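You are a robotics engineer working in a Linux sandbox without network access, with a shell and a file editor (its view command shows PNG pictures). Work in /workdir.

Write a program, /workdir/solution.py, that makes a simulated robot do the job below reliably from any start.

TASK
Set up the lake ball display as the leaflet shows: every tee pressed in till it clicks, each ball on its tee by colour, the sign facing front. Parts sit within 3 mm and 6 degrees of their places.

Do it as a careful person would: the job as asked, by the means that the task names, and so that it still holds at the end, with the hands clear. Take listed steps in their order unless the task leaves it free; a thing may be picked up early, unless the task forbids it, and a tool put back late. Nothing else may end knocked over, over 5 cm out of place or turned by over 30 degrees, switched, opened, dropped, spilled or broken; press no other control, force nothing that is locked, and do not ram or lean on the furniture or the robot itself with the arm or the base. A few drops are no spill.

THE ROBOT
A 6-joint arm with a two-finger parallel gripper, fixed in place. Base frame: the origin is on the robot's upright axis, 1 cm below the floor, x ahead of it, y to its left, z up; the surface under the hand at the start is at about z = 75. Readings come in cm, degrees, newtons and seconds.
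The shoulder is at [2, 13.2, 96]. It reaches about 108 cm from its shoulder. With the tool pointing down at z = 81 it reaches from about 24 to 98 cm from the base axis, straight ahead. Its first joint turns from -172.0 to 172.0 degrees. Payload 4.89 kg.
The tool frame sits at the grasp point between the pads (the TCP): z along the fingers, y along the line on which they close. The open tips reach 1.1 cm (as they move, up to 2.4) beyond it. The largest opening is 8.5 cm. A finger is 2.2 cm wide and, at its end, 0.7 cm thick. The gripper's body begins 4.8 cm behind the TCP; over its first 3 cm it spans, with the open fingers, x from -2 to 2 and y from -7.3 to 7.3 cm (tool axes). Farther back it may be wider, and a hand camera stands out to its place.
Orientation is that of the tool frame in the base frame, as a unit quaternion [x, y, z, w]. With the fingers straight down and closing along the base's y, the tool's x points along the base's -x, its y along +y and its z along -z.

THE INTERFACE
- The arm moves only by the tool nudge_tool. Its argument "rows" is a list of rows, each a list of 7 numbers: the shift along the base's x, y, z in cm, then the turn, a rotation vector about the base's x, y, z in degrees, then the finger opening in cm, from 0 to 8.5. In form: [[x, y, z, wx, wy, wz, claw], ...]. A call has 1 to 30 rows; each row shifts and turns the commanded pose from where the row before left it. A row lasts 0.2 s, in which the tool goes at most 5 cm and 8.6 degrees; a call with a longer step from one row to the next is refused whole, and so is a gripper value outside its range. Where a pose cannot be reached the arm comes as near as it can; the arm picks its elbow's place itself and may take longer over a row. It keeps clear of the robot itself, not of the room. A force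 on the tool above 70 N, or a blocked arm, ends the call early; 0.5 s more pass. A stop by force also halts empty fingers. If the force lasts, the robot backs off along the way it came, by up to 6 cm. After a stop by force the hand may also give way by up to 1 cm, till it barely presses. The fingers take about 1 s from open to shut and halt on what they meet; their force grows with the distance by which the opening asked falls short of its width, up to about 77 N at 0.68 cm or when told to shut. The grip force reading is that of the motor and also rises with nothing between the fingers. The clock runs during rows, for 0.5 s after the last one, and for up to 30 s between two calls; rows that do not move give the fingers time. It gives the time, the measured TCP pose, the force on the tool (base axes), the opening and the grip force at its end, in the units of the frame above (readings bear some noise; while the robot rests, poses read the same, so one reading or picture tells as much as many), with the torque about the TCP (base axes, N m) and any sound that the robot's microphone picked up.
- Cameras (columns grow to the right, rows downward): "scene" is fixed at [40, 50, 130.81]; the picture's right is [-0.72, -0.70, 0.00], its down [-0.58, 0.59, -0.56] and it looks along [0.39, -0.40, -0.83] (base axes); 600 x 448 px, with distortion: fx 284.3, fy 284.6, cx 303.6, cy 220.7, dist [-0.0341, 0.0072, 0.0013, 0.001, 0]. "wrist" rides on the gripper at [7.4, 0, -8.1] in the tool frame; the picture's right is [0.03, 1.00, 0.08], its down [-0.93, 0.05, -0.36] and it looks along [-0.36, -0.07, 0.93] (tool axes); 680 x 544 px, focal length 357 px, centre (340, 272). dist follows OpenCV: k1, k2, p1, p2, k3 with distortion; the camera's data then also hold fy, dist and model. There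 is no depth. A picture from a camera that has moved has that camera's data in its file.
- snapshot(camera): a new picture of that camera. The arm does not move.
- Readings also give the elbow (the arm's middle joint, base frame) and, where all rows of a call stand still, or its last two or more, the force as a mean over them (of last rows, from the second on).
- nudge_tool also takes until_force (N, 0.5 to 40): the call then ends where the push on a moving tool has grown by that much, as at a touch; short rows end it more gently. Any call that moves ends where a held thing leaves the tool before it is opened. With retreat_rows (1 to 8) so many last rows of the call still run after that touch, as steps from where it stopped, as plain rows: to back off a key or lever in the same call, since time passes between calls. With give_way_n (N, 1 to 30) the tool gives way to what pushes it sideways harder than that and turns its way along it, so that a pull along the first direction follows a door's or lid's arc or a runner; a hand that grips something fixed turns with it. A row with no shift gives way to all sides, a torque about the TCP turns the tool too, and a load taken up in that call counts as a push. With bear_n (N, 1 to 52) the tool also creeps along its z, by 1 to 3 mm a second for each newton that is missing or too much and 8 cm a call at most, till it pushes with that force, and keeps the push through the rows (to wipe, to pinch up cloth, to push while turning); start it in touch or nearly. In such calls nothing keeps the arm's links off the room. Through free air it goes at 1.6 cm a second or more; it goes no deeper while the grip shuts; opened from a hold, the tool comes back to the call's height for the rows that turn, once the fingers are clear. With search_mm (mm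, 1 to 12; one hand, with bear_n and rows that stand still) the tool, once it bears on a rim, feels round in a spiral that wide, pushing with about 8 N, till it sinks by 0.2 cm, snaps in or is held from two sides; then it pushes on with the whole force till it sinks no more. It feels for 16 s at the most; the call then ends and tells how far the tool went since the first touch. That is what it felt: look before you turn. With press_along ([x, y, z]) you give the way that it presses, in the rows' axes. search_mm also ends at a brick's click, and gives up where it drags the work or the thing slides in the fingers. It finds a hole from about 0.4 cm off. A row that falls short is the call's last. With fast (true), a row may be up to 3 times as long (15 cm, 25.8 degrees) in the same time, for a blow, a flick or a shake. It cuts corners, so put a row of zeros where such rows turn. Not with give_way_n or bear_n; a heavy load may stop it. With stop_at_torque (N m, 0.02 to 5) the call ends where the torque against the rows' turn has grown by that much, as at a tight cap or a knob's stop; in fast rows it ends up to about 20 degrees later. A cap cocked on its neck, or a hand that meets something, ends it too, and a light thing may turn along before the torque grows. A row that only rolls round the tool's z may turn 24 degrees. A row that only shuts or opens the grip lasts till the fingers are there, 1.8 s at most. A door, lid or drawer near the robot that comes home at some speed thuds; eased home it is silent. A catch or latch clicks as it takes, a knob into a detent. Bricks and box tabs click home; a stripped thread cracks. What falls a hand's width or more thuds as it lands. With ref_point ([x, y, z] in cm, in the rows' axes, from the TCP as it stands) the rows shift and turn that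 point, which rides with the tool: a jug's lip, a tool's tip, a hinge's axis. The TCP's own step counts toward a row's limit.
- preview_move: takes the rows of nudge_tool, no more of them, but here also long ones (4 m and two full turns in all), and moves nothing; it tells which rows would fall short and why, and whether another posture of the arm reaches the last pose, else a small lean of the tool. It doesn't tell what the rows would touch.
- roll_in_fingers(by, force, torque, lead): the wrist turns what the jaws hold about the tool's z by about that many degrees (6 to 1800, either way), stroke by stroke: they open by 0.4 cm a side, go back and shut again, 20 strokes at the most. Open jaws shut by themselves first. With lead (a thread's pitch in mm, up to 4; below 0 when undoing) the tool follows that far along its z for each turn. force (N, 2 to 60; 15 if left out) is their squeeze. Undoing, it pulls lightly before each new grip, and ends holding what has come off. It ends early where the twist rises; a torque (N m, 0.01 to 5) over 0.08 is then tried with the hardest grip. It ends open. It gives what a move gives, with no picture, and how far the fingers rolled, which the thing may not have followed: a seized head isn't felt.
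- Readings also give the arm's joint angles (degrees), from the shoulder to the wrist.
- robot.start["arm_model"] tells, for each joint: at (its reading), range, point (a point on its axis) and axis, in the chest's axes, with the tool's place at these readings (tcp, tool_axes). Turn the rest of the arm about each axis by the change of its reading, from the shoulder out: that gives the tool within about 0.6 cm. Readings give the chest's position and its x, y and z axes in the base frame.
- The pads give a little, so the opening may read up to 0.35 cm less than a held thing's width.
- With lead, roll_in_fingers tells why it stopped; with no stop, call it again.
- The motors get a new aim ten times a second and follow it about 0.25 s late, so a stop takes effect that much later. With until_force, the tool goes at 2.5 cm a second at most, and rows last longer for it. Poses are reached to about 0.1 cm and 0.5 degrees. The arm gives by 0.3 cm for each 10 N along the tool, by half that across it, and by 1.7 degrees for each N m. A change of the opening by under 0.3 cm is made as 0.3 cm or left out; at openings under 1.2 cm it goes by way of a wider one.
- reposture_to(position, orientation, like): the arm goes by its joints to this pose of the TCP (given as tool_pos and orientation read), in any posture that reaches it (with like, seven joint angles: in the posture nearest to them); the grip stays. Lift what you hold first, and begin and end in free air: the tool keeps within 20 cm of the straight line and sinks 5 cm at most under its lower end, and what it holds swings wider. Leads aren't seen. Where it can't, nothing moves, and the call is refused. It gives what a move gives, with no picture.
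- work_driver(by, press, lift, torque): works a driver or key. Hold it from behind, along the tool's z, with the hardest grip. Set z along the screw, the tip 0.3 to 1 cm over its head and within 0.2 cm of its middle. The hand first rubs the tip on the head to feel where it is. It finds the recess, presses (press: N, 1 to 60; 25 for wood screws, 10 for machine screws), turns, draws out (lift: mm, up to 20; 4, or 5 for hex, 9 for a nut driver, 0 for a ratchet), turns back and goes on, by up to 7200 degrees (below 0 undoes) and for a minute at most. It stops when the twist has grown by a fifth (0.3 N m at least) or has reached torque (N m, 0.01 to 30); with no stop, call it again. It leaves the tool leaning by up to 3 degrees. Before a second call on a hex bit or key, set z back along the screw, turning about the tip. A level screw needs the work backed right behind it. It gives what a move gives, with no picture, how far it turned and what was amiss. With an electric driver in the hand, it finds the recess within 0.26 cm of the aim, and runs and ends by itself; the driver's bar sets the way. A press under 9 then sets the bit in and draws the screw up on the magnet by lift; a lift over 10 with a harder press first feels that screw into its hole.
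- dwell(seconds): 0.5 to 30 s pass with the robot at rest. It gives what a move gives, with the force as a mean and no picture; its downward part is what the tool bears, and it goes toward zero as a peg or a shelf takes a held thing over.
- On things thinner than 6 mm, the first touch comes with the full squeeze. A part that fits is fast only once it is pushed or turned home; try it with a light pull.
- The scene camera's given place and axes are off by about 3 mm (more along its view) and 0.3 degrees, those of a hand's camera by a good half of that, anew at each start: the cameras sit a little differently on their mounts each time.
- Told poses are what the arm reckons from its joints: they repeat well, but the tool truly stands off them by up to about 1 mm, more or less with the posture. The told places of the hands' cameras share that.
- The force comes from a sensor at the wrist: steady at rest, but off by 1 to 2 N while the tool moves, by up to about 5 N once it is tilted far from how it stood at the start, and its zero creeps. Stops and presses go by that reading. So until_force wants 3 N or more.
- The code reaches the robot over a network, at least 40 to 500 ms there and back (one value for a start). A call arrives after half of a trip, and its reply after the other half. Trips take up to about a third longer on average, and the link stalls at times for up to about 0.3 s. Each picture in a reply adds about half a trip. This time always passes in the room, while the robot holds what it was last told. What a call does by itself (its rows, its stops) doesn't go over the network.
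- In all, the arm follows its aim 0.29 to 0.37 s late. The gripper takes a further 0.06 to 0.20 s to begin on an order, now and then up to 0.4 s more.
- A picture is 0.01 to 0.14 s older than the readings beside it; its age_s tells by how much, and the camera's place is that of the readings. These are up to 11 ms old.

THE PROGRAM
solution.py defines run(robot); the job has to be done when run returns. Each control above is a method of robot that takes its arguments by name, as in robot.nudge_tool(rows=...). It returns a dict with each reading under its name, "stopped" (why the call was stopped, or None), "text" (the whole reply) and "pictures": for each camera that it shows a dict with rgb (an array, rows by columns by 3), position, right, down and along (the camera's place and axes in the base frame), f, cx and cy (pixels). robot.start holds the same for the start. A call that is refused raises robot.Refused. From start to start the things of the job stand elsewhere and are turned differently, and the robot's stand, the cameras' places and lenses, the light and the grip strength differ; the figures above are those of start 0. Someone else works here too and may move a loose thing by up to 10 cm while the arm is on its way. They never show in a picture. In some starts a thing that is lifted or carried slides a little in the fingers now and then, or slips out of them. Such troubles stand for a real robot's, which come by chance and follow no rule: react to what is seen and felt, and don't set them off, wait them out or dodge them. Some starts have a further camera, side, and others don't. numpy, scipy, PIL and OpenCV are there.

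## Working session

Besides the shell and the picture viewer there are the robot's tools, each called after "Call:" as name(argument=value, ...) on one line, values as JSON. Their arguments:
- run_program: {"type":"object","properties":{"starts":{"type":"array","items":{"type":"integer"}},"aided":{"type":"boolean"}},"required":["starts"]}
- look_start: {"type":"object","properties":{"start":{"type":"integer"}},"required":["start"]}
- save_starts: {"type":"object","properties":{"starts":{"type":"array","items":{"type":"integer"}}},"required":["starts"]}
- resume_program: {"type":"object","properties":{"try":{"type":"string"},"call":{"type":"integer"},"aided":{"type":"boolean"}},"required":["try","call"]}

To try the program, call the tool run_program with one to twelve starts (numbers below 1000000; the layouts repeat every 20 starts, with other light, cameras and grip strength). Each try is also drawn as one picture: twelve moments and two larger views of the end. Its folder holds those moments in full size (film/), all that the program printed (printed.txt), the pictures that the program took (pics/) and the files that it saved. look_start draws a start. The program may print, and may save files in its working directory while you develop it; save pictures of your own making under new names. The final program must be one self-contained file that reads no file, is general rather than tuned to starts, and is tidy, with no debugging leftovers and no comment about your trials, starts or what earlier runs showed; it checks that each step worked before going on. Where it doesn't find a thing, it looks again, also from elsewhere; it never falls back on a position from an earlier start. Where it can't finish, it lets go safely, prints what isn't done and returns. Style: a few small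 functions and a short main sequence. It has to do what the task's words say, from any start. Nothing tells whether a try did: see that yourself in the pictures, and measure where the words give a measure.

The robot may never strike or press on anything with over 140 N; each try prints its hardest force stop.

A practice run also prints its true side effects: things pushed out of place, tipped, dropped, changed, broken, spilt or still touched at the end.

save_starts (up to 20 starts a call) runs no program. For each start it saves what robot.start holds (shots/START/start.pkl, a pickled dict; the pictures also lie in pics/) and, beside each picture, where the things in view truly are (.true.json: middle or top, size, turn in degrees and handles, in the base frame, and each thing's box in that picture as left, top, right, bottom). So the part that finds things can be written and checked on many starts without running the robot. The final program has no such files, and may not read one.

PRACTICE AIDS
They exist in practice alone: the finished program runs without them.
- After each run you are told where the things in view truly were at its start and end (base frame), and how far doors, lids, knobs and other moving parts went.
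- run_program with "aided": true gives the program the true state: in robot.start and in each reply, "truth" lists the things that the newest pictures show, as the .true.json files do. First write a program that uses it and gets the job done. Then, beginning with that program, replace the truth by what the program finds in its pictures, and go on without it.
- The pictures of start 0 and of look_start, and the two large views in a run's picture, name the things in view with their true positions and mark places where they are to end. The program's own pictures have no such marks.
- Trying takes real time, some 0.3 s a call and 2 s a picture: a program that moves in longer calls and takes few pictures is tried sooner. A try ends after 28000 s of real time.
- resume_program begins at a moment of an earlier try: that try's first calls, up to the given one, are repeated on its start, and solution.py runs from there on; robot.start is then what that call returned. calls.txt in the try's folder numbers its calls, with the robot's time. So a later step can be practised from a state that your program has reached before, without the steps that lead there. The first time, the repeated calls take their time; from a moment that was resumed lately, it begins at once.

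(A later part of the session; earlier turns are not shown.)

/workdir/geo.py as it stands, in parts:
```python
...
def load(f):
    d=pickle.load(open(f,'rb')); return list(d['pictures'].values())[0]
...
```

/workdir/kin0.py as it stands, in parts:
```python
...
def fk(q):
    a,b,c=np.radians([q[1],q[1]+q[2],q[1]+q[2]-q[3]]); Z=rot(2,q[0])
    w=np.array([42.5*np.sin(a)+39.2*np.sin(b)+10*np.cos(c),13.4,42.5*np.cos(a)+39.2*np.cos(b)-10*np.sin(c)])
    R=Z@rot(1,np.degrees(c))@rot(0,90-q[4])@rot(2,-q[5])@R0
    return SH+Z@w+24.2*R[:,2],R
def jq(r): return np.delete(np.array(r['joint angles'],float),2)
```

```bash
cd /workdir && cat src/2_vision.py
```

```text
# ---------------------------------------------------------------- pictures

def finger_tip(gap):
    """How far the finger tips reach beyond the TCP at an opening."""
    return np.sqrt(5.75 ** 2 - (gap / 2 - 0.57) ** 2) - 3.3


def camera_pose(picture):
    return frame(picture["position"], np.array(picture["along"]), picture["right"])


class View:
    """A picture of the wrist camera, with the pixels that the fingers leave free."""

    def __init__(self, picture, mount_error, tool, gap):
        self.focal = np.array([picture["f"], picture.get("fy", picture["f"])])
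        self.centre = np.array([picture["cx"], picture["cy"]]) - 0.5
        rgb = np.asarray(picture["rgb"], np.float32)
        if "dist" in picture:
            lens = np.diag([*self.focal, 1.0])
            lens[:2, 2] = self.centre
            rgb = cv2.undistort(rgb, lens, np.array(picture["dist"], float))
        self.rgb = cv2.GaussianBlur(rgb, (0, 0), 0.7)
        self.pose = camera_pose(picture) @ mount_error
        self.tool = tool
        self.free = np.ones(rgb.shape[:2], np.float32)
        inner, tip = gap / 2, finger_tip(gap)
        pad = lattice((-1.15, 1.15), (inner, inner + 1.3), (tip + 0.1, tip - 4))
        links = np.vstack([lattice((-2, 2), (inner, inner + 3.4), [tip - 3.7]),
                           lattice((-2, 2), (inner / 2, 7.5), [-5.5])])
        for block, side in product((pad, links), (-1, 1)):
            self.cover(apply(tool, block * (1, side, 1)))

    @property
    def eye(self):
        return self.pose[:3, 3]

    def pixels(self, local):
        return local[..., :2] / np.maximum(local[..., 2:], 0.3) * self.focal + self.centre

    def project(self, points):
        return self.pixels((points - self.eye) @ self.pose[:3, :3])

    def rays(self, pixels):
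        flat = (np.asarray(pixels) - self.centre) / self.focal
        return unit(flat @ self.pose[:3, :2].T + self.pose[:3, 2])

    def cast(self, pixels, height):
        rays = self.rays(pixels)
        return self.eye + rays * (height - self.eye[2]) / np.minimum(rays[..., 2:], -1e-3)

    def cover(self, corners):
        """Leaves out the pixels in which a body with these corners lies."""
        hull = cv2.convexHull(self.project(corners).round().astype(np.int32))
        cv2.fillConvexPoly(self.free, hull, 0)

    def sees(self, points):
        return sample(self.free, self.project(points)) > 0.99

    def colours(self, points):
        return sample(self.rgb, self.project(points))


def sample(image, pixels):
    grid = np.asarray(pixels, np.float32)
    values = cv2.remap(image, grid if grid.ndim == 3 else grid.reshape(1, -1, 2), None, cv2.INTER_LINEAR)
    return values.reshape(grid.shape[:-1] + image.shape[2:])


def ramp(value, low, high):
    return np.clip((value - low) / (high - low), 0, 1)


def likeness(rgb, colour, table=(200, 195, 165)):
    """How well pixels fit a colour, from 0 to 1. Pale and dark ones are told against the table's."""
    red, green, blue = np.moveaxis(np.log(rgb + 8), -1, 0)
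    table_red, table_green, table_blue = np.log(np.array(table, np.float32) + 8)
    cool = blue - red - (table_blue - table_red)
    felt = ramp(green - red, 0.2, 0.4) * ramp(green - blue, 0.1, 0.25) * ramp(green - table_green, -1.3, -1)
    if colour == "green":
        return felt
    if colour == "pink":
        return ramp(red - green, 0.25, 0.45) * ramp(blue - green, -0.05, 0.2)
    if colour == "yellow":
        return ramp(green - blue, 0.6, 0.9) * ramp(abs(red - green), 0.25, 0.15)
    if colour == "orange":
        return ramp(red - green, 0.45, 0.6) * ramp(green - blue, 0.2, 0.4) * ramp(red - table_red, -0.4, -0.2)
    if colour == "wood":
        return ramp(cool, -0.2, -0.4) * ramp(red - green, 0.08, 0.16)
    if colour == "white":
        return ramp(cool, 0, 0.15) * ramp(blue - table_blue, -0.2, 0.1) * ramp(abs(red - green), 0.3, 0.2)
    return ramp(cool, 0.03, 0.2) * (1 - felt)


def table_colour(view, height):
    points = lattice(np.arange(32, 90, 1.0), np.arange(-45, 65, 1.0), [height])
    rgb = view.colours(points)
    plain = view.sees(points) & (rgb.min(1) > 0.55 * rgb.max(1)) & (rgb.max(1) > 70)
    return np.median(rgb[plain], axis=0) if plain.sum() > 30 else np.percentile(view.rgb, 70, axis=(0, 1))


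def blob_middles(mask, least_area):
    _, _, stats, middles = cv2.connectedComponentsWithStats(mask.astype(np.uint8))
    return middles[1:][stats[1:, cv2.CC_STAT_AREA] >= least_area]


# ---------------------------------------------------------------- outlines

def straight_edge(start, end, outward):
    """Rows of a point on an edge, the edge's direction there and the way out of the part."""
    count = int(np.clip(2.5 * norm(end - start), 7, 36))
    return np.array([(point, unit(end - start), outward)
                     for point in np.linspace(start, end, count + 2)[1:-1]])


def square_edge(middle, first, second, sense=1):
    return np.vstack([straight_edge(middle + out - along, middle + out + along, sense * unit(out))
                      for out, along in ((first, second), (-first, second), (second, first), (-second, first))])


def round_edge(middle, radius, axis=Z, sense=1, count=16):
    spokes = np.array([heading(angle) for angle in np.arange(count) * 360 / count])
    spokes = spokes @ frame(middle, axis, np.eye(3)[np.abs(axis).argmin()])[:3, :3].T
    return np.stack([middle + radius * spokes, np.cross(axis, spokes), sense * spokes], axis=1)


def felt_outline(kind, half):
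    top = half[2]
    edges = [square_edge(Z * top, X * half[0], Y * half[1])]
    edges += [round_edge((x, y, top), BUSH_RADIUS, sense=-1) for x, y in BUSHES[kind]]
    edges += [round_edge((x, y, top), DOWEL_HOLE_RADIUS, sense=-1) for x, y in DOWEL_HOLES[kind]]
    if kind == "base":
        edges += [square_edge(np.array([x, y, top]), X * SOCKET_WIDTH / 2, Y * SOCKET_WIDTH / 2, -1)
                  for x, y in SOCKETS]
    return np.vstack(edges)


def box_outline(half, eye):
    """The edges between a face that the eye sees and one that it does not."""
    arms, edges = np.diag(half), []
    for (i, j, k), first, second in product(((0, 1, 2), (1, 2, 0), (2, 0, 1)), (-1, 1), (-1, 1)):
        if (first * eye[i] > half[i]) != (second * eye[j] > half[j]):
            middle = first * arms[i] + second * arms[j]
            edges.append(straight_edge(middle - arms[k], middle + arms[k], unit(middle)))
    return np.vstack(edges)


def post_outline(half, eye):
    """The long face that is turned most to the eye."""
    facing, across = (X, Y) if abs(eye[0]) > abs(eye[1]) else (Y, X)
    return square_edge(facing * np.sign(eye @ facing) * half[0], across * half[0], Z * half[2])


def tee_outline(eye, with_pin):
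    """The points of a stack of rings that no other ring hides."""
    heights = np.arange(-205 if with_pin else -55, 206, 10) / 100
    radii = np.interp(heights, *TEE_PROFILE.T)
    toward = unit(eye)
    side = unit(np.cross(Z, toward + 1e-6 * X))
    up, depth = np.cross(toward, side), np.cross(Z, side) * np.copysign(1, toward[2])
    squash = max(abs(toward[2]), 0.3)
    rings, angles = np.array(list(product(range(len(heights)), range(0, 360, 15)))).T
    across, along = np.cos(np.radians(angles)), np.sin(np.radians(angles))
    u, v = radii[rings] * across, heights[rings] * up[2] + radii[rings] * along * squash
    shown = (np.hypot(u[:, None], (v[:, None] - heights * up[2]) / squash) > radii - 0.004).all(1)
    points = np.outer(heights[rings], Z) + np.outer(u, side) + np.outer(radii[rings] * along, depth)
    outward = unit(np.outer(across, side) + np.outer(along / squash, up))
    return np.stack([points, np.cross(toward, outward), outward], axis=1)[shown]


def outline(thing, eye, held):
    """The edges by which a thing is measured, for an eye given in its full-size frame."""
    half = thing.size / 2
    if thing.kind in BUSHES:
        return felt_outline(thing.kind, half)
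    if thing.kind == "tee":
        return tee_outline(eye, with_pin=held or thing.pose[2, 2] < 0.7)
    if thing.kind == "ball":
        share = (half[0] / norm(eye)) ** 2
        return round_edge(eye * share, half[0] * np.sqrt(1 - share), unit(eye), count=60)
    if thing.kind == "post":
        return post_outline(half, eye)
    if thing.kind == "leaflet":
        return square_edge(np.array([*PLAN_MIDDLE, 0]), X * PLAN_SIZE[0] / 2, Y * PLAN_SIZE[1] / 2)
    return box_outline(half, eye)


# The mix of red, green and blue that falls off at a thing's edge; for the others any change counts.
EDGE_MIX = {"base": (-1, 1, 0), "long step": (-1, 1, 0), "tall step": (-1, 1, 0), "tee": (0.5, -1, 0.5),
            "sign": (-0.9, 0, 0.55), "leaflet": (-0.6, 0, 0)}
EDGE_STEP, FAINTEST_EDGE = 0.25, 6


def edge_profiles(thing, view, local, span, held):
    """The outline's visible points, their pixels and normals, and the contrast along each normal."""
    points, directions, outward = np.moveaxis(outline(thing, inv(local)[:3, 3], held), 1, 0)
    pixels = view.pixels(apply(local, points))
    normals = unit(view.pixels(apply(local, points + 0.01 * directions)) - pixels)[:, ::-1] * (1, -1)
    away = view.pixels(apply(local, points + 0.01 * outward)) - pixels
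    normals *= np.sign((away * normals).sum(1, keepdims=True))
    offsets = np.arange(-span - 1, span + 1.01, EDGE_STEP)
    lines = pixels[:, None] + normals[:, None] * offsets[:, None]
    rgb = sample(view.rgb, lines)
    free = sample(np.ones_like(view.free) if held else view.free, lines) > 0.99
    lag = round(2 / EDGE_STEP)
    change, free = rgb[:, :-lag] - rgb[:, lag:], free[:, :-lag] & free[:, lag:]
    contrast = change @ EDGE_MIX[thing.kind] if thing.kind in EDGE_MIX else 0.6 * norm(change, axis=2)
    seen = free[:, free.shape[1] // 2]
    return points[seen], pixels[seen], normals[seen], (contrast * free)[seen]


def common_offsets(normals, contrast, span):
    """How far along each normal the best shift of the whole outline leads."""
    steps = np.arange(-span, span + 0.1, 1.0)
    shifts = lattice(steps, steps, [0])[:, :2]
    shifts = shifts[norm(shifts, axis=1) <= span]
    offsets = shifts @ normals.T
    votes = np.sqrt(contrast.clip(0, 50))[np.arange(len(normals)), ((offsets + span) / EDGE_STEP).round().astype(int)]
    return offsets[(votes.mean(1) * (1 - 0.1 * norm(shifts, axis=1) / span)).argmax()]


def find_edges(thing, view, local, window, reach, held):
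    """Outline points with the pixel and normal of the edge found for each, and how many were in view."""
    span = window + min(round(reach * view.focal[0] / norm(local[:3, 3])), 40)
    points, pixels, normals, contrast = edge_profiles(thing, view, local, span, held)
    if not len(points):
        return points, pixels, normals, 0
    offsets = np.arange(contrast.shape[1]) * EDGE_STEP - span
    expected = common_offsets(normals, contrast, span) if reach else np.zeros(len(points))
    apart = np.abs(offsets - expected[:, None])
    peaks = offsets[(contrast * (apart <= window) * (1 - 0.2 * (apart / window) ** 2)).argmax(1)]
    near = contrast * (np.abs(offsets - peaks[:, None]) <= 1.5)
    crest = (near - 0.75 * near.max(1, keepdims=True)).clip(0)
    found = (near.max(1) > FAINTEST_EDGE) & (np.abs(peaks - expected) < window - 0.1)
    places = (crest @ offsets)[found] / crest.sum(1)[found]
    return points[found], pixels[found] + normals[found] * places[:, None], normals[found], len(points)


def match_outline(thing, views, placement, spread, reach, held=False):
    """Finds the change, of about the given spread, for which placement(change, view) lays the
    thing's outline on the edges in the views. Also gives the share of the outline that fits."""
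    spread = np.append(spread, 0.3)  # the last unknown is how far blur moves every edge outward
    scaled, identity = np.zeros(len(spread)), np.eye(len(spread))

    def misses(guess):
        change = guess * spread
        return change[-1] + np.concatenate([
            ((view.pixels(apply(placement(change, view), points)) - pixels) * normals).sum(1)
            for view, (points, pixels, normals, _) in zip(views, edges)])

    for window, search in ((5, reach), (5, 0), (4, 0), (3, 0), (3, 0)):
        edges = [find_edges(thing, view, placement(scaled * spread, view), window, search, held) for view in views]
        for tolerance in (8, 3, 1.5) if search else (1.5, 0.7):
            miss = misses(scaled)
            slopes = np.column_stack([(misses(scaled + 0.01 * step) - miss) / 0.01 for step in identity])
            weighted = slopes.T / (1 + (miss / tolerance) ** 2) ** 2
            scaled -= np.linalg.solve(weighted @ slopes + identity, weighted @ miss + scaled)
    in_view = sum(edge[3] for edge in edges)
    return (scaled * spread)[:-1], (np.abs(misses(scaled)) < 1.2).sum() / max(in_view, 25)


def measure(thing, views, spread, reach, axes=None, held=False):
    """The pose that fits the views best, and how well. The spread is along and about the axes."""
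    axes = shift(*thing.middle) if axes is None else axes
    inner = inv(axes) @ thing.pose
    change, quality = match_outline(
        thing, views, lambda change, view: inv(view.pose) @ axes @ twist(change) @ inner @ zoom(thing.scale),
        spread, reach, held)
    return axes @ twist(change) @ inner, quality


def calibrate(base, views):
    """Corrects the base's pose and scale, and gives the error of the camera's mount."""
    def placement(change, view):
        return inv(view.pose @ twist(change[7:13])) @ base.pose @ twist(change) @ zoom(base.scale + change[6])

    change, quality = match_outline(base, views, placement, [1, 1, 1, 0, 0, 3, 0.04] + [0.25] * 6, 1.5)
    if quality < 0.6:
        raise Setback("the base does not show clearly")
    base.pose, base.scale = base.pose @ twist(change), base.scale + change[6]
    return twist(change[7:13])


# ---------------------------------------------------------------- finding things

CELL, MAP_CELLS, MAP_MIDDLE = 0.25, 600, np.array([58, 10])
ON_TABLE = (1, 1, 0.02, 0, 0, 8)


def map_points(cells, height):
    flat = (np.asarray(cells) - MAP_CELLS / 2) * CELL + MAP_MIDDLE
    return np.concatenate([flat, np.full(flat.shape[:-1] + (1,), height)], axis=-1)


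def colour_map(views, colour, height):
    """A map of the work area that tells where the views show a colour at this height."""
    points = map_points(np.dstack(np.meshgrid(np.arange(MAP_CELLS), np.arange(MAP_CELLS))), height)
    total, weights = 0, 0.01
    for view in views:
        pixels = view.project(points)
        weight = (sample(view.free, pixels) > 0.99) * unit(points - view.eye)[..., 2] ** 4
        total = total + weight * sample(likeness(view.rgb, colour, table_colour(view, height)), pixels)
        weights = weights + weight
    return (total / weights).astype(np.float32)


def patch_scores(chart, length, width):
    """How well a patch that lies along the map's rows is filled and stands out at each cell."""
    def mean(x, y, size_x, size_y):
        blurred = cv2.blur(chart, (int(size_x / CELL) | 1, int(size_y / CELL) | 1))
        return np.roll(blurred, (round(y / CELL), round(x / CELL)), axis=(0, 1))

    inside = np.min([mean(third * length / 3, 0, length / 3 - 0.2, width - 0.4) for third in (-1, 0, 1)], axis=0)
    around = [mean(0, side * (width / 2 + 0.9), length, 0.6) for side in (-1, 1)]
    around += [mean(side * (length / 2 + 0.9), 0, 0.6, width) for side in (-1, 1)]
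    return inside - (np.mean(around, axis=0) + np.max(around, axis=0)) / 2


def find_patches(views, colour, height, length, width):
    """Poses of the patches of a colour and size, best first, with x along their length."""
    chart = colour_map(views, colour, height)
    best, angles = np.zeros_like(chart), np.zeros_like(chart)
    for angle in range(0, 180, 3) if length > width else [0]:
        spin = cv2.getRotationMatrix2D((MAP_CELLS / 2, MAP_CELLS / 2), angle, 1)
        scores = patch_scores(cv2.warpAffine(chart, spin, chart.shape), length, width)
        scores = cv2.warpAffine(cv2.blur(scores, (3, 3)), cv2.invertAffineTransform(spin), chart.shape)
        angles[scores > best] = angle
        best = np.maximum(best, scores)
    poses = []
    while best.max() > 0.25 and len(poses) < 10:
        row, column = np.unravel_index(best.argmax(), best.shape)
        poses.append(shift(*map_points((column, row), height)) @ turn(Z * angles[row, column]))
        taken = ((float(column), float(row)), ((length + 2) / CELL, (width + 2) / CELL), float(angles[row, column]))
        cv2.fillConvexPoly(best, cv2.boxPoints(taken).astype(np.int32), 0)
    return poses


def clearest(views, point, count=3):
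    """The views that look most steeply down on a point."""
    return sorted((view for view in views if view.sees(point)), key=lambda view: unit(point - view.eye)[2])[:count]


def mean_likeness(views, points, colour):
    values = np.concatenate([likeness(view.colours(points), colour)[view.sees(points)] for view in views])
    return values.sum() / max(len(values), 1)


def find_base(views, table):
    scale = 0.96
    length, width, thickness = np.array(SIZES["base"]) * scale
    for pose in find_patches(views, "green", table + thickness, length, width):
        near, matches = clearest(views, pose[:3, 3], 4), []
        for way in (0, 180) if len(near) > 1 else ():
            base = Thing("base", pose @ shift(0, 0, -thickness / 2) @ turn(Z * way), scale)
            for _ in range(2):
                change, quality = match_outline(
                    base, near, lambda change, view: inv(view.pose) @ base.pose @ twist(change) @ zoom(base.scale + change[6]),
                    (1, 1, 1, 0, 0, 4, 0.04), 1.5)
                base.pose, base.scale = base.pose @ twist(change), base.scale + change[6]
            holes = base.points([(x, y, base.size[2] / 2) for x, y in BUSHES["base"] + SOCKETS])
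            matches.append((quality - mean_likeness(near, holes, "green"), base))
        if matches and max(score for score, _ in matches) > 0.2:
            return max(matches, key=lambda match: match[0])[1]
    raise Setback("the base is not to be seen")


def plan_points(leaflet, points):
    """Where points of the display are drawn in the leaflet's plan."""
    drawn = np.asarray(points) * (1, 1, 0) * PLAN_SIZE[0] / SIZES["base"][0]
    return leaflet.points(drawn + (*PLAN_MIDDLE, 0))


def find_leaflet(views, table):
    """The leaflet, known by its plan: a green field with six balls, on white paper."""
    height = table + 0.3 + (LEAFLET_SIZE[1] / 2 + PLAN_MIDDLE[1]) * np.sin(np.radians(LEAFLET_SLOPE))
    field = square_edge(np.zeros(3), 11.5 * X, 9.9 * Y)[:, 0]
    paper = square_edge(np.zeros(3), 15 * X, 11.7 * Y)[:, 0]
    guesses = []
    for view in views:
        for pixel in blob_middles(likeness(view.rgb, "green") * view.free > 0.5, 400):
            for angle in range(-130, -49, 10):
                pose = shift(*view.cast(pixel, height)) @ turn(Z * angle) @ turn(X * LEAFLET_SLOPE)
                leaflet = Thing("leaflet", pose @ shift(-PLAN_MIDDLE[0], -PLAN_MIDDLE[1], 0), size=LEAFLET_SIZE)
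                if view.sees(plan_points(leaflet, paper)).all():
                    shares = [mean_likeness([view], plan_points(leaflet, points), "green")
                              for points in (field, paper, seats("ball"))]
                    guesses.append((shares[0] - shares[1] - shares[2], leaflet))
    for score, leaflet in sorted(guesses, key=lambda guess: -guess[0])[:6]:
        middle = plan_points(leaflet, [(0, 0, 0)])[0]
        leaflet.pose, quality = measure(leaflet, clearest(views, middle), (1, 1, 0.2, 0, 0, 8), 1, shift(*middle))
        if score > 0.3 and quality > 0.6:
            return leaflet
    raise Setback("the leaflet is not to be seen")


def ball_colour(rgb):
    red, green, blue = np.log(np.median(rgb, axis=0) + 8)
    return "orange" if red - green > 0.35 else "yellow" if green - blue > 0.5 else "white"


def read_colours(leaflet, views):
    """The colour that the plan shows on each tee."""
    spot = lattice((-0.7, 0, 0.7), (-0.7, 0, 0.7), [0])
    spots = [plan_points(leaflet, seat + spot) for seat in seats("ball")]
    whole = [view for view in views if view.sees(np.vstack(spots)).all()]
    if not whole:
        raise Setback("the leaflet's plan is hidden")
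    view = min(whole, key=lambda view: norm(view.eye - spots[0][0]))
    return [ball_colour(view.colours(points)) for points in spots]


def find_parts(kind, colour, views, table, scale):
    """The loose parts of a kind that the views show."""
    size = np.array(SIZES[kind]) * scale
    paint, top, depth, length, width, attitude = {
        "long step": ("green", size[2], size[2] / 2, size[0], size[1], np.eye(4)),
        "tall step": ("green", size[2], size[2] / 2, size[0], size[1], np.eye(4)),
        "post": ("white", size[0], size[0] / 2, size[2], size[0], frame((0, 0, 0), X, Y)),
        "sign": ("slate", 3 * size[1], size[1] / 2, size[0], size[2], turn(X * -90)),
        "ball": (colour, 0.67 * size[0], 0, 0.75 * size[0], 0.75 * size[0], np.eye(4)),
        "tee": ("pink", 0.6 * size[2], 0, 0.9, 0.9, np.eye(4)),
    }[kind]
    parts = []
    for pose in find_patches(views, paint, table + top, length, width):
        part = Thing(kind, pose @ shift(0, 0, -depth) @ attitude, scale, colour=colour)
        near, quality = clearest(views, part.middle, 2), 1
        if near and kind != "tee":
            part.pose, quality = measure(part, near, (1, 1, 0.3, 0, 0, 0 if kind == "ball" else 8), 1)
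        if near and quality > 0.55 and all(other.distance(part.middle) > 0 for other in parts):
            parts.append(part)
    return parts


def tee_likeness(tee, views):
    """How pink the views are along a tee, less how pink they are around it."""
    axis = tee.points(np.outer(np.linspace(-0.4, 1.9, 8), Z))
    score = mean_likeness(views, axis, "pink")
    for view in views:
        points, _, outward = np.moveaxis(outline(tee, apply(inv(tee.pose), [view.eye])[0], False), 1, 0)
        inner, outer = (mean_likeness([view], tee.points(points + way * outward), "pink") for way in (-0.12, 0.2))
        score += (inner - outer) / len(views)
    return score / 2


def crossings(first, second, table):
    """The points near the table at which two views both show something pink."""
    rays = [view.rays(blob_middles(likeness(view.rgb, "pink") * view.free > 0.5, 60)) for view in (first, second)]
    for one, other in product(*rays):
        lengths = np.linalg.lstsq(np.column_stack([one, -other]), second.eye - first.eye, rcond=None)[0]
        ends = first.eye + lengths[0] * one, second.eye + lengths[1] * other
        if norm(ends[0] - ends[1]) < 0.5 and 0 < ends[0][2] - table < 10:
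            yield np.mean(ends, axis=0)


def find_tees(views, table, scale):
    """The tees that close views from different sides show, standing or lying."""
    matches = []
    for point in (point for pair in zip(views, views[1:]) for point in crossings(*pair, table)):
        poses = [shift(*point) @ shift(0, 0, -0.8)]
        poses += [frame(point, heading(angle), Z) @ shift(0, 0, -0.5) for angle in range(0, 360, 15)]
        tee = max((Thing("tee", pose, scale) for pose in poses), key=lambda guess: tee_likeness(guess, views))
        tee.pose, quality = measure(tee, views, (0.3, 0.3, 0.3, 8, 8, 0), 0.2, tee.pose)
        matches.append((min(quality, tee_likeness(tee, views)), tee))
    tees = []
    for score, tee in sorted(matches, key=lambda match: -match[0]):
        if score > 0.55 and all(norm(tee.middle - other.middle) > 1 for other in tees):
            tees.append(tee)
    return tees


def slot_contrast(post, views):
    """How much darker than the shaft the place of the post's slot looks."""
    contrasts = [0]
    for view, side in product(views, (-1, 1)):
        slot, shaft = (post.points(lattice([side * post.size[0] / 2], (-0.1, 0, 0.1), np.linspace(low, low + 1.2, 6)))
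                       for low in (5.5, 3.6))
        if side * unit(view.eye - slot[0]) @ post.pose[:3, 0] > 0.3 and view.sees(np.vstack([slot, shaft])).all():
            contrasts.append(np.log(view.colours(shaft)[:, 2].mean() / view.colours(slot)[:, 2].mean()))
    return max(contrasts)


def title_contrast(sign, views):
    """How much white lettering lies where the sign's title belongs."""
    title = sign.points(lattice(np.linspace(-7.3, 7.3, 120), [-sign.size[1] / 2], np.linspace(0.4, 1.6, 5)))
    seen = [view.colours(title)[view.sees(title), 2] for view in views]
    return max([0] + [np.abs(blue[5:] - blue[:-5]).mean() / 40 for blue in seen if len(blue) == len(title)])


def orient(part, views):
    """Turns a post's or the sign's pose the way round that the views show. Tells whether they do."""
    if part.kind == "post":
        contrast, turns = slot_contrast, [turn(Y * end) @ turn(Z * roll) for end in (0, 180) for roll in (0, 90)]
    else:
        contrast, turns = title_contrast, [np.eye(4), turn(Y * 180)]
    scores = np.array([contrast(Thing(part.kind, part.pose @ way, part.scale), views) for way in turns])
    part.pose = part.pose @ turns[scores.argmax()]
    second, best = np.sort(scores)[-2:]
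    return best > 0.15 and best > 1.7 * second


def find_holders(views, near, table, height):
    """Boxes around the wooden holders (rack, tray, rest) close to a point."""
    wood = cv2.morphologyEx((colour_map(views, "wood", table + height) > 0.6).astype(np.uint8),
                            cv2.MORPH_OPEN, np.ones((3, 3), np.uint8))
    boxes = []
    for contour in cv2.findContours(wood, cv2.RETR_EXTERNAL, cv2.CHAIN_APPROX_SIMPLE)[0]:
        cell, sides, angle = cv2.minAreaRect(contour)
        box = Thing("holder", shift(*map_points(cell, table + height / 2)) @ turn(Z * angle),
                    size=(*(np.array(sides) + 1) * CELL, height))
        if box.size.max() < 16 and box.distance(near) < 12:
            boxes.append(box)
    return boxes
```

```bash
cd /workdir && cat tv.py && cat solution.py && cat kin0.py && cat tile.py
```

```text
import sys,glob,pickle,time
exec(open('src/1_geometry.py').read()+open('src/2_vision.py').read())
np.set_printoptions(suppress=True,precision=2,linewidth=200)
def draw(view,things,held=False,k=1):
    im=np.ascontiguousarray((view.rgb*(0.6+0.4*view.free[...,None])).clip(0,255).astype(np.uint8)[...,::-1]); im=cv2.resize(im,None,fx=k,fy=k,interpolation=cv2.INTER_CUBIC)
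    for t in things:
        P=t.points(outline(t,apply(inv(t.pose@zoom(t.scale)),[view.eye])[0],held)[:,0])
        if t.kind=='leaflet': P=np.vstack([P,t.points(square_edge(np.zeros(3),X*21,Y*14.85)[:,0]),plan_points(t,seats('ball'))])
        for u in view.project(P): cv2.circle(im,tuple(int(a) for a in ((u+.5)*k).clip(-9999,9999)),1 if k>1 or t.kind=='leaflet' else 0,(255,0,0) if t.kind=='tee' else (0,0,255),-1)
    return im
if __name__=='__main__':
  out=[]
  for R in sys.argv[1:]:
    import json
    T=pickle.load(open(R+'/truth.pkl','rb')); print('==',R)
    s0=pickle.load(open(R+'/s4.pkl','rb'))['pictures']['wrist']
    mount=inv(shift(*(heading(10)*68+[6,0,120]))@turn(Z*10)@turn(Y*180))@camera_pose(s0)
    err=np.eye(4)
    def V(n):
        p=pickle.load(open(f'{R}/{n}.pkl','rb'))['pictures']['wrist']; return View(p,err,camera_pose(p)@inv(mount),8.5)
    def rep(name,ps):
        for p in ps:
            t=min([t for t in T if name in t['name']],key=lambda t:norm(p.middle-t['centre'])); e=p.middle-t['centre']
            if norm(e)>.2: print('  ',name,p.colour,p.middle,e,p.pose[:3,2] if name=='tee' else '')
        return len(ps)
    t0=time.time(); S=[V('s%d'%i) for i in range(6)]; base=find_base(S,74.2)
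    err=calibrate(base,[V('base%d'%i) for i in range(3)]); table=base.middle[2]-base.half[2]; tb=[t for t in T if t['name']=='display base'][0]
    print('base',base.middle[:2]-tb['centre'][:2],round(wrap(bearing(base.pose[:3,0])-tb['yaw']),1),round(base.scale*26-tb['size'][0],2),round(table-tb['foot_top_z'][0],2),err[:3,3],turn_between(np.eye(4),err))
    S=[V('s%d'%i) for i in range(6)]; L=find_leaflet(S,table); print('leaf',L.middle,round(bearing(L.pose[:3,0])),read_colours(L,S))
    for v in S: v.cover(L.corners())
    A=[base,L]; n=[]
    for k,c in (('long step',None),('tall step',None),('post',None),('sign',None),('ball','orange'),('ball','yellow'),('ball','white'),('tee',None)):
        ps=find_parts(k,c,S,table,base.scale); A+=ps; n.append(rep(k if k!='sign' else 'price',ps) if k!='tee' else len(ps))
    tees=find_tees([V('tees0'),V('tees1')],table,base.scale); print(n,rep('tee',tees),round(time.time()-t0,1))
    for p in A:
        if p.kind=='post':
            v=min([V('post0'),V('post1')],key=lambda v:norm(v.tool[:3,3]-p.middle)); p.pose,q=measure(p,[v],ON_TABLE,.5); print('  post',round(q,2),orient(p,[v]),p.pose[:3,2],p.pose[2,0].round(2),round(slot_contrast(p,[v]),2))
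        if p.kind=='sign':
            v=V('sign'); p.pose,q=measure(p,[v],ON_TABLE,.5); print('  sign',round(q,2),orient(p,[v]),round(wrap(bearing(p.pose[:3,0])-[t for t in T if 'price' in t['name']][0]['yaw']),1),title_contrast(p,[v]),title_contrast(Thing('sign',p.pose@turn(Y*180),p.scale),[v])); H=find_holders([v],p.middle,table,1.15)
    out.append(np.hstack([draw(S[4],A),draw(V('tees1'),tees+find_holders([V('tees0'),V('tees1')],tees[0].middle,table,1.8)),draw(V('sign'),A+H)]))
  cv2.imwrite('v/a.png',np.vstack(out[:2]))
import numpy as np, cv2, pickle
from scipy.spatial.transform import Rotation as Rot
def unit(v):
    v=np.asarray(v,float); return v/np.linalg.norm(v)
def frame(z,x):
    z=unit(z); x=np.asarray(x,float); x=unit(x-z*(x@z)); return np.column_stack([x,np.cross(z,x),z])
def down(yaw):
    a=np.radians(yaw); return frame([0,0,-1],[-np.cos(a),-np.sin(a),0])
class Arm:
    def __init__(s,robot):
        s.r=robot; s.last=robot.start; s.claw=8.5; s.sync(); s.n=0
    def sync(s):
        s.p=np.array(s.last['tool_pos'],float); s.R=Rot.from_quat(s.last['orientation']).as_matrix()
    def go(s,p=None,R=None,claw=None,step=4.5,**kw):
        p=s.p if p is None else np.asarray(p,float); R=s.R if R is None else R
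        if claw is not None: s.claw=claw
        d=p-s.p; w=Rot.from_matrix(R@s.R.T).as_rotvec(degrees=True)
        n=int(max(1,np.ceil(np.linalg.norm(d)/step),np.ceil(np.linalg.norm(w)/8)))
        rows=[[*map(float,d/n),*map(float,w/n),s.claw]]*n
        for i in range(0,n,30):
            s.last=s.r.nudge_tool(rows=rows[i:i+30],**kw)
        s.p,s.R=p,R
        e=np.array(s.last['tool_pos'])-p
        print('go',p.round(2),'err',e.round(2),Rot.from_matrix(Rot.from_quat(s.last['orientation']).as_matrix()@R.T).as_rotvec(degrees=True).round(2),s.last['stopped'],s.last['wrist_force'],s.last['finger_gap'],s.last['joint angles'],s.last['time'],list(s.last['pictures']))
        return s.last
    def snap(s,name,cam='wrist'):
        r=s.r.snapshot(camera=cam)
        pickle.dump(r,open(name+'.pkl','wb'))
        return r
    def look(s,target,dist,along,up):
        c=s.r.start['pictures']['wrist']; R0=Rot.from_quat(s.r.start['orientation']).as_matrix()
        cp=R0.T@(c['position']-np.array(s.r.start['tool_pos'])); Rc=R0.T@np.column_stack([c['right'],c['down'],c['along']])
        a=unit(along); d=-np.asarray(up,float); d=unit(d-a*(d@a)); W=np.column_stack([np.cross(d,a),d,a])
        R=Rot.from_matrix(W@Rc.T).as_matrix(); p=np.asarray(target)-a*dist-R@cp
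        return s.go(p,R)
def rot(ax,deg):
    return Rot.from_rotvec(np.eye(3)[ax]*deg,degrees=True).as_matrix()
SH=np.array([6.,0,96.]); R0=np.diag([-1.,1,-1])
def fk(q):
    a,b,c=np.radians([q[1],q[1]+q[2],q[1]+q[2]-q[3]]); Z=rot(2,q[0])
    w=np.array([42.5*np.sin(a)+39.2*np.sin(b)+10*np.cos(c),13.4,42.5*np.cos(a)+39.2*np.cos(b)-10*np.sin(c)])
    R=Z@rot(1,np.degrees(c))@rot(0,90-q[4])@rot(2,-q[5])@R0
    return SH+Z@w+24.2*R[:,2],R
def jq(r): return np.delete(np.array(r['joint angles'],float),2)
def run(robot):
    a=Arm(robot); T={}
    import builtins
    globals()['print']=lambda *a,**k:None
    def note(r):
        for t in r['truth']: T[(t['name'],round(t['centre'][0]/2),round(t['centre'][1]/2))]=t
    note(robot.start)
    a.go([a.p[0],a.p[1],120]); k=0
    for r,az,tilt in ((45,58,-10),(45,15,-10),(45,-30,-10),(68,-22,0),(68,10,0),(68,40,0)):
        h=np.array([np.cos(np.radians(az)),np.sin(np.radians(az)),0])
        a.go(h*r+[6,0,120],rot(2,az)@rot(1,-tilt)@R0); note(a.snap('s%d'%k)); k+=1
    def view(name,P,yaw,z):
        az=np.degrees(np.arctan2(P[1],P[0]-6)); a.go([P[0],P[1],max(z,a.p[2]) if a.p[2]<115 else 104],down(az+yaw))
        if a.p[2]!=z: a.go([P[0],P[1],z])
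        note(a.snap(name))
    get=lambda n:[t for t in T.values() if t['name']==n]
    b=get('display base')[0]; z=b['foot_top_z'][0]
    P=np.mean([t['centre'] for t in get('sample ball')],0); view('balls',P-[2,1,0],0,z+14)
    ts=get('castle tee')
    P=np.mean([t['centre'] for t in ts],0) if ts else P-[19,0,0]
    view('tees0',P,0,z+13); view('tees1',P,-90,z+13)
    for i,yaw in enumerate((-110,-10,90)): view('base%d'%i,b['centre'],yaw,z+(20,15,20)[i])
    view('long',get('long step')[0]['centre'],0,z+13); view('tall',get('tall step')[0]['centre'],0,z+13)
    for i,t in enumerate(get('sign post')[:2]):
        P=np.array(t['centre']); az=np.degrees(np.arctan2(P[1],P[0]-6)); view('post%d'%i,P,(t['yaw']-az+180)%360-180,z+8)
    view('sign',get('price sign')[0]['centre'],0,z+14)
    pickle.dump(list(T.values()),open('truth.pkl','wb'))
def rot(ax,deg):
    return Rot.from_rotvec(np.eye(3)[ax]*deg,degrees=True).as_matrix()
SH=np.array([6.,0,96.]); R0=np.diag([-1.,1,-1])
def fk(q):
    a,b,c=np.radians([q[1],q[1]+q[2],q[1]+q[2]-q[3]]); Z=rot(2,q[0])
    w=np.array([42.5*np.sin(a)+39.2*np.sin(b)+10*np.cos(c),13.4,42.5*np.cos(a)+39.2*np.cos(b)-10*np.sin(c)])
    R=Z@rot(1,np.degrees(c))@rot(0,90-q[4])@rot(2,-q[5])@R0
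    return SH+Z@w+24.2*R[:,2],R
def jq(r): return np.delete(np.array(r['joint angles'],float),2)
import sys,cv2,numpy as np,pickle
out=sys.argv[1]; cols=int(sys.argv[2]); ims=[]
for f in sys.argv[3:]:
    if f.endswith('.pkl'):
        d=pickle.load(open(f,'rb')); im=list(d['pictures'].values())[0]['rgb'][:,:,::-1].copy()
    else: im=cv2.imread(f)
    if im.shape[:2]!=(544,680): im=cv2.resize(im,(680,544))
    cv2.putText(im,f.split('/')[-1][:-4],(5,18),0,0.6,(0,0,255),2); ims.append(im)
while len(ims)%cols: ims.append(ims[0]*0)
cv2.imwrite(out,np.vstack([np.hstack(ims[i:i+cols]) for i in range(0,len(ims),cols)]))
```

View /workdir/start0/pics/000_scene.png

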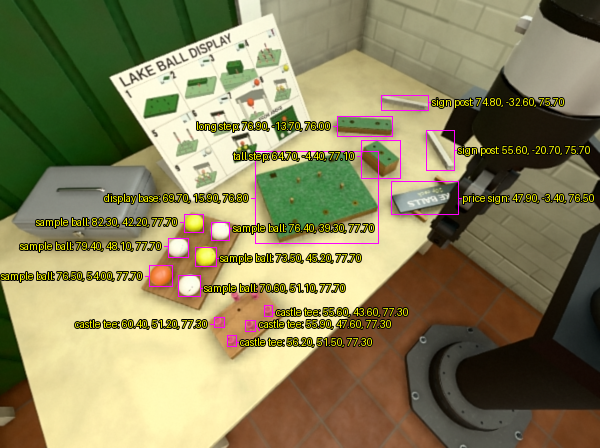

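```bash
cd /workdir && ls runs/008_start103 && python tile.py v/a.png 3 runs/008_start103/s{0,1,2,5,4,3}.pkl && cat shots/0/pics/*scene.true.json | head -c 3000; ls shots
```

```text
balls.pkl
base0.pkl
base1.pkl
base2.pkl
calls.txt
film
film.png
long.pkl
pics
post0.pkl
post1.pkl
printed.txt
s0.pkl
s1.pkl
s2.pkl
s3.pkl
s4.pkl
s5.pkl
sign.pkl
solution.py
tall.pkl
tees0.pkl
tees1.pkl
truth.pkl
{"time_s": 0.0, "things": [{"name": "display base", "centre": [69.7, 15.9, 76.8], "size": [24.7, 19.9, 3.7], "yaw": -115.0, "tilt": 0, "foot_top_z": [75.0, 78.7], "box": [255, 151, 378, 243]}, {"name": "long step", "centre": [76.9, -13.7, 76.0], "size": [16.1, 4.9, 2.1], "yaw": -141.0, "tilt": 0, "foot_top_z": [75.0, 77.1], "box": [337, 116, 392, 136]}, {"name": "tall step", "centre": [64.7, -4.4, 77.1], "size": [8.5, 4.9, 4.2], "yaw": 168.0, "tilt": 0, "foot_top_z": [75.0, 79.2], "box": [361, 140, 400, 178]}, {"name": "sample ball", "centre": [70.6, 51.1, 77.7], "size": [4.1, 4.1, 4.1], "yaw": -64.0, "tilt": 44, "foot_top_z": [74.9, 80.6], "box": [178, 275, 200, 296]}, {"name": "sample ball", "centre": [79.4, 48.1, 77.7], "size": [4.1, 4.1, 4.1], "yaw": -39.0, "tilt": 43, "foot_top_z": [74.8, 80.7], "box": [168, 238, 188, 257]}, {"name": "sample ball", "centre": [76.4, 39.3, 77.7], "size": [4.1, 4.1, 4.1], "yaw": -14.0, "tilt": 42, "foot_top_z": [74.8, 80.7], "box": [211, 222, 229, 240]}, {"name": "sample ball", "centre": [73.5, 45.2, 77.7], "size": [4.1, 4.1, 4.1], "yaw": 11.0, "tilt": 41, "foot_top_z": [74.8, 80.7], "box": [195, 247, 216, 266]}, {"name": "sample ball", "centre": [82.3, 42.2, 77.7], "size": [4.1, 4.1, 4.1], "yaw": 36.0, "tilt": 40, "foot_top_z": [74.8, 80.7], "box": [184, 214, 203, 232]}, {"name": "sample ball", "centre": [76.5, 54.0, 77.7], "size": [4.1, 4.1, 4.1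], "yaw": 61.0, "tilt": 38, "foot_top_z": [74.8, 80.7], "box": [149, 265, 172, 286]}, {"name": "sign post", "centre": [55.6, -20.7, 75.7], "size": [1.5, 1.5, 14.7], "yaw": -126.0, "tilt": 90, "foot_top_z": [75.0, 76.5], "box": [426, 130, 454, 170]}, {"name": "sign post", "centre": [74.8, -32.6, 75.7], "size": [1.5, 1.5, 14.7], "yaw": -63.0, "tilt": 90, "foot_top_z": [75.0, 76.5], "box": [381, 95, 428, 110]}, {"name": "price sign", "centre": [47.9, -3.4, 76.5], "size": [19.9, 0.6, 5.3], "yaw": 59.0, "tilt": 90, "foot_top_z": [76.2, 76.8], "box": [391, 181, 458, 214]}, {"name": "castle tee", "centre": [56.2, 51.5, 77.3], "size": [1.3, 1.3, 3.9], "yaw": -63.0, "tilt": 0, "foot_top_z": [75.4, 79.3], "box": [227, 335, 236, 346]}, {"name": "castle tee", "centre": [55.9, 47.6, 77.3], "size": [1.3, 1.3, 3.9], "yaw": -95.0, "tilt": 0, "foot_top_z": [75.4, 79.3], "box": [245, 320, 255, 331]}, {"name": "castle tee", "centre": [55.6, 43.6, 77.3], "size": [1.3, 1.3, 3.9], "yaw": 147.0, "tilt": 0, "foot_top_z": [75.4, 79.3], "box": [264, 305, 272, 316]}, {"name": "castle tee", "centre": [60.4, 51.2, 77.3], "size": [1.3, 1.3, 3.9], "yaw": 4.0, "tilt": 0, "foot_top_z": [75.4, 79.3], "box": [214, 317, 224, 327]}]}0
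1
10
1000
1001
1009
11
12
13
14
15
16
17
18
19
2
20
21
22
23
24
29
3
30
31
33
4
40
41
49
5
50013
53
6
60
7
777771
8
9
999999
```

View /workdir/v/a.png

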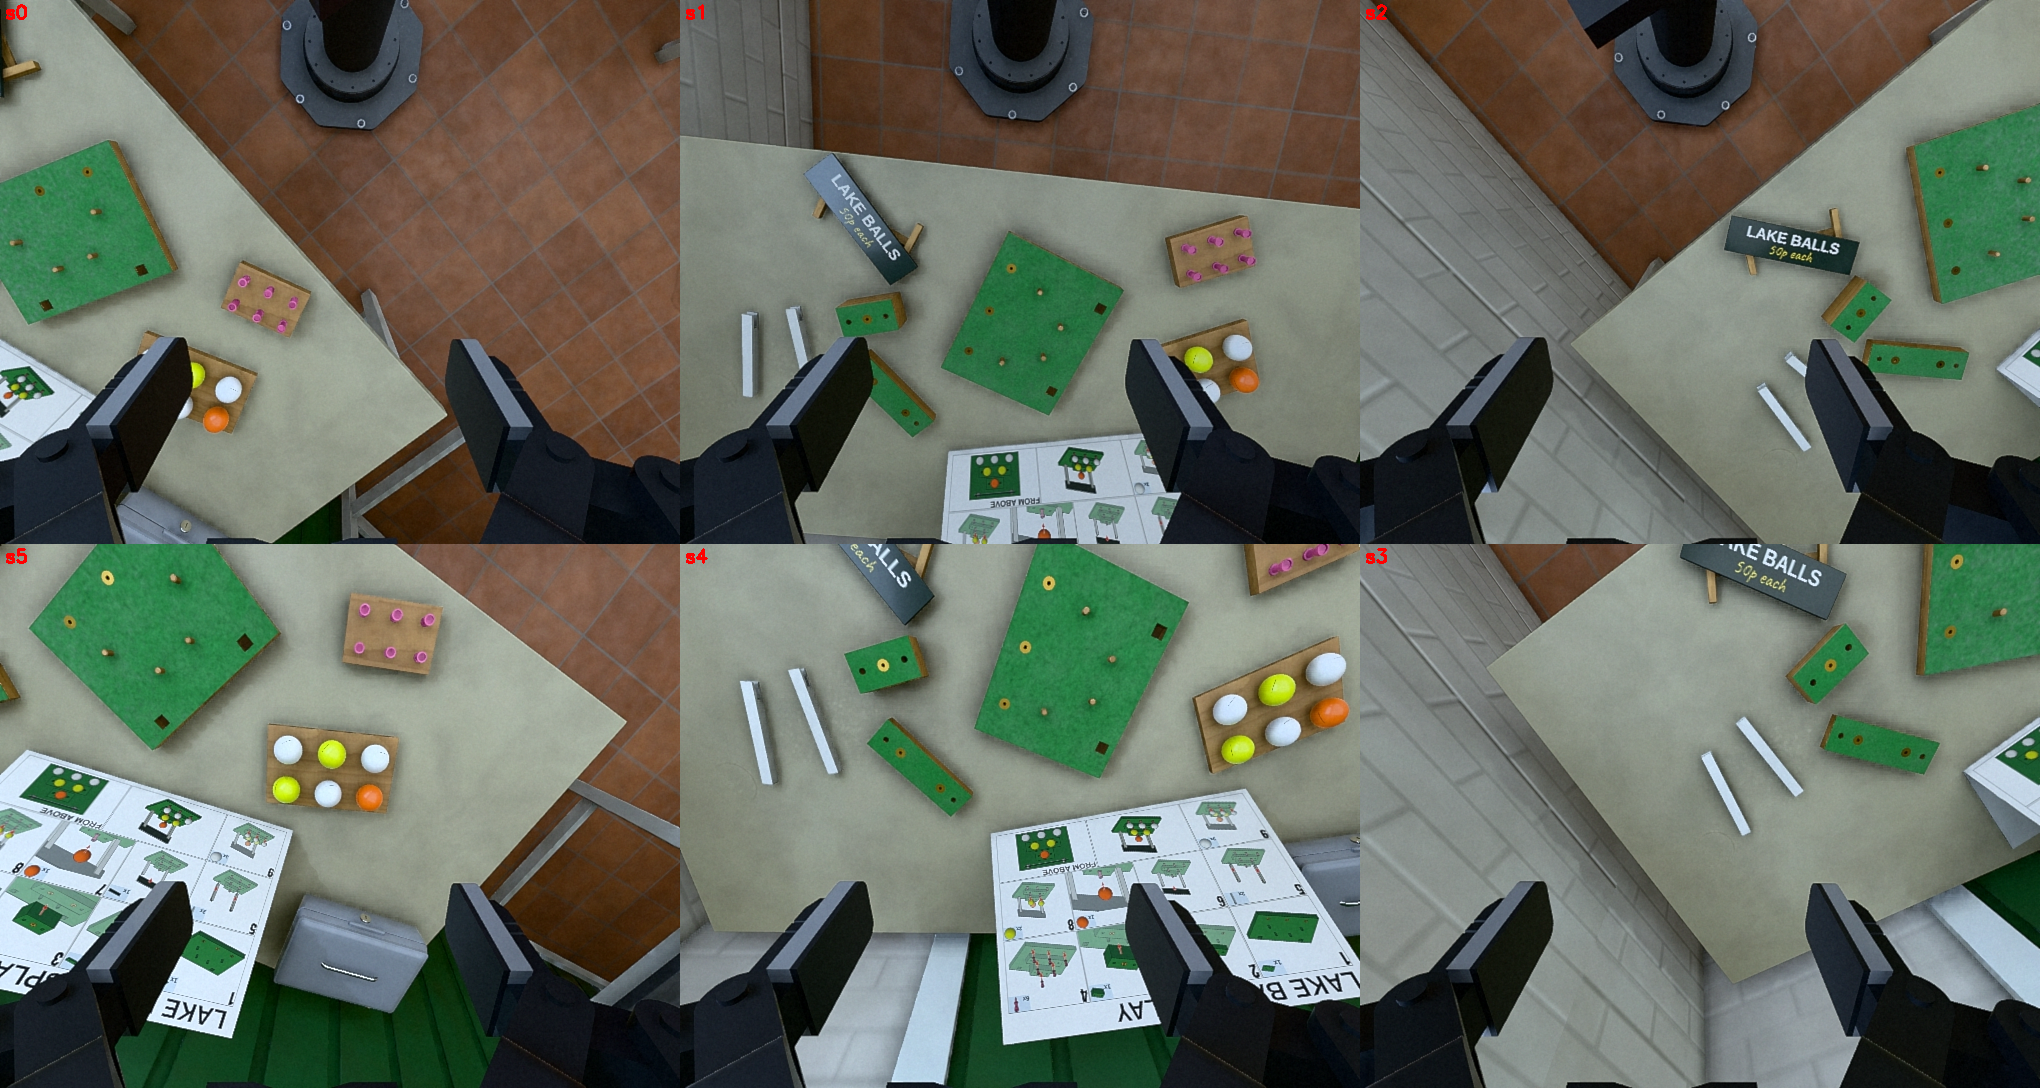

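```bash
cd /workdir && df -h . | tail -1 && du -sh runs && ls runs/008_start103/pics | head -8 && cat runs/008_start103/pics/$(ls runs/008_start103/pics | grep wrist.json | tail -1) && head -12 runs/008_start103/calls.txt | cut -c1-200 && python - <<'E'
import numpy as np,pickle,glob
from scipy.spatial.transform import Rotation as Rot
exec(open('kin0.py').read())
E=[];C=[]
for f in glob.glob('shots/*/start.pkl'):
    d=pickle.load(open(f,'rb')); p,R=fk(jq(d)); E.append(p-d['tool_pos']); C.append(d['chest position'])
print(np.abs(E).max(0),np.min(C,0),np.max(C,0)); print(d.keys()); print(d['text'][:1500])
E
```

```text
/dev/vda        252G  1.8G   80G   3% /
287M	runs
000_scene.json
000_scene.png
000_wrist.json
000_wrist.png
003_wrist.json
003_wrist.png
006_wrist.json
006_wrist.png
{"position": [47.6, -8.14, 97.18], "right": [0.1908, 0.9815, 0.0104], "down": [0.8991, -0.1791, 0.3994], "along": [0.394, -0.0669, -0.9167], "f": 348.7, "cx": 340.0, "cy": 272.0, "age_s": 0.023}1 1.7 s nudge_tool
2 4.0 s nudge_tool
3 4.0 s snapshot
4 7.2 s nudge_tool
5 7.2 s snapshot
6 9.6 s nudge_tool
7 9.7 s snapshot
8 12.4 s nudge_tool
9 12.5 s snapshot
10 15.9 s nudge_tool
11 15.9 s snapshot
12 19.1 s nudge_tool
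[0.08689449 0.06835596 0.09865857] [-2.000e-02 -2.000e-02  9.598e+01] [1.000e-02 3.000e-02 9.602e+01]
dict_keys(['stopped', 'text', 'time', 'tool_pos', 'orientation', 'wrist_force', 'moment', 'finger_gap', 'grasp_force', 'joint angles', 'elbow', 'chest position', 'chest axes', 'pictures', 'arm_model'])
time: 0.0
tool_pos: [27.89, 39.81, 107.21]
orientation: [0.001, 1.0, 0.0, 0.001]
wrist_force: [0.0, 0.0, 0.0]
moment: [0.0, 0.0, 0.0]
finger_gap: 8.52
grasp_force: 0.0
joint angles: [44.1, -7.1, 0.0, 107.0, 100.0, 90.0, 44.1]
elbow: [1.7, -3.1, 138.19]
chest position: [-0.0, 0.0, 96.0]
chest axes: [[1.0, 0.0, 0.0], [0.0, 1.0, 0.0], [0.0, 0.0, 1.0]]
```

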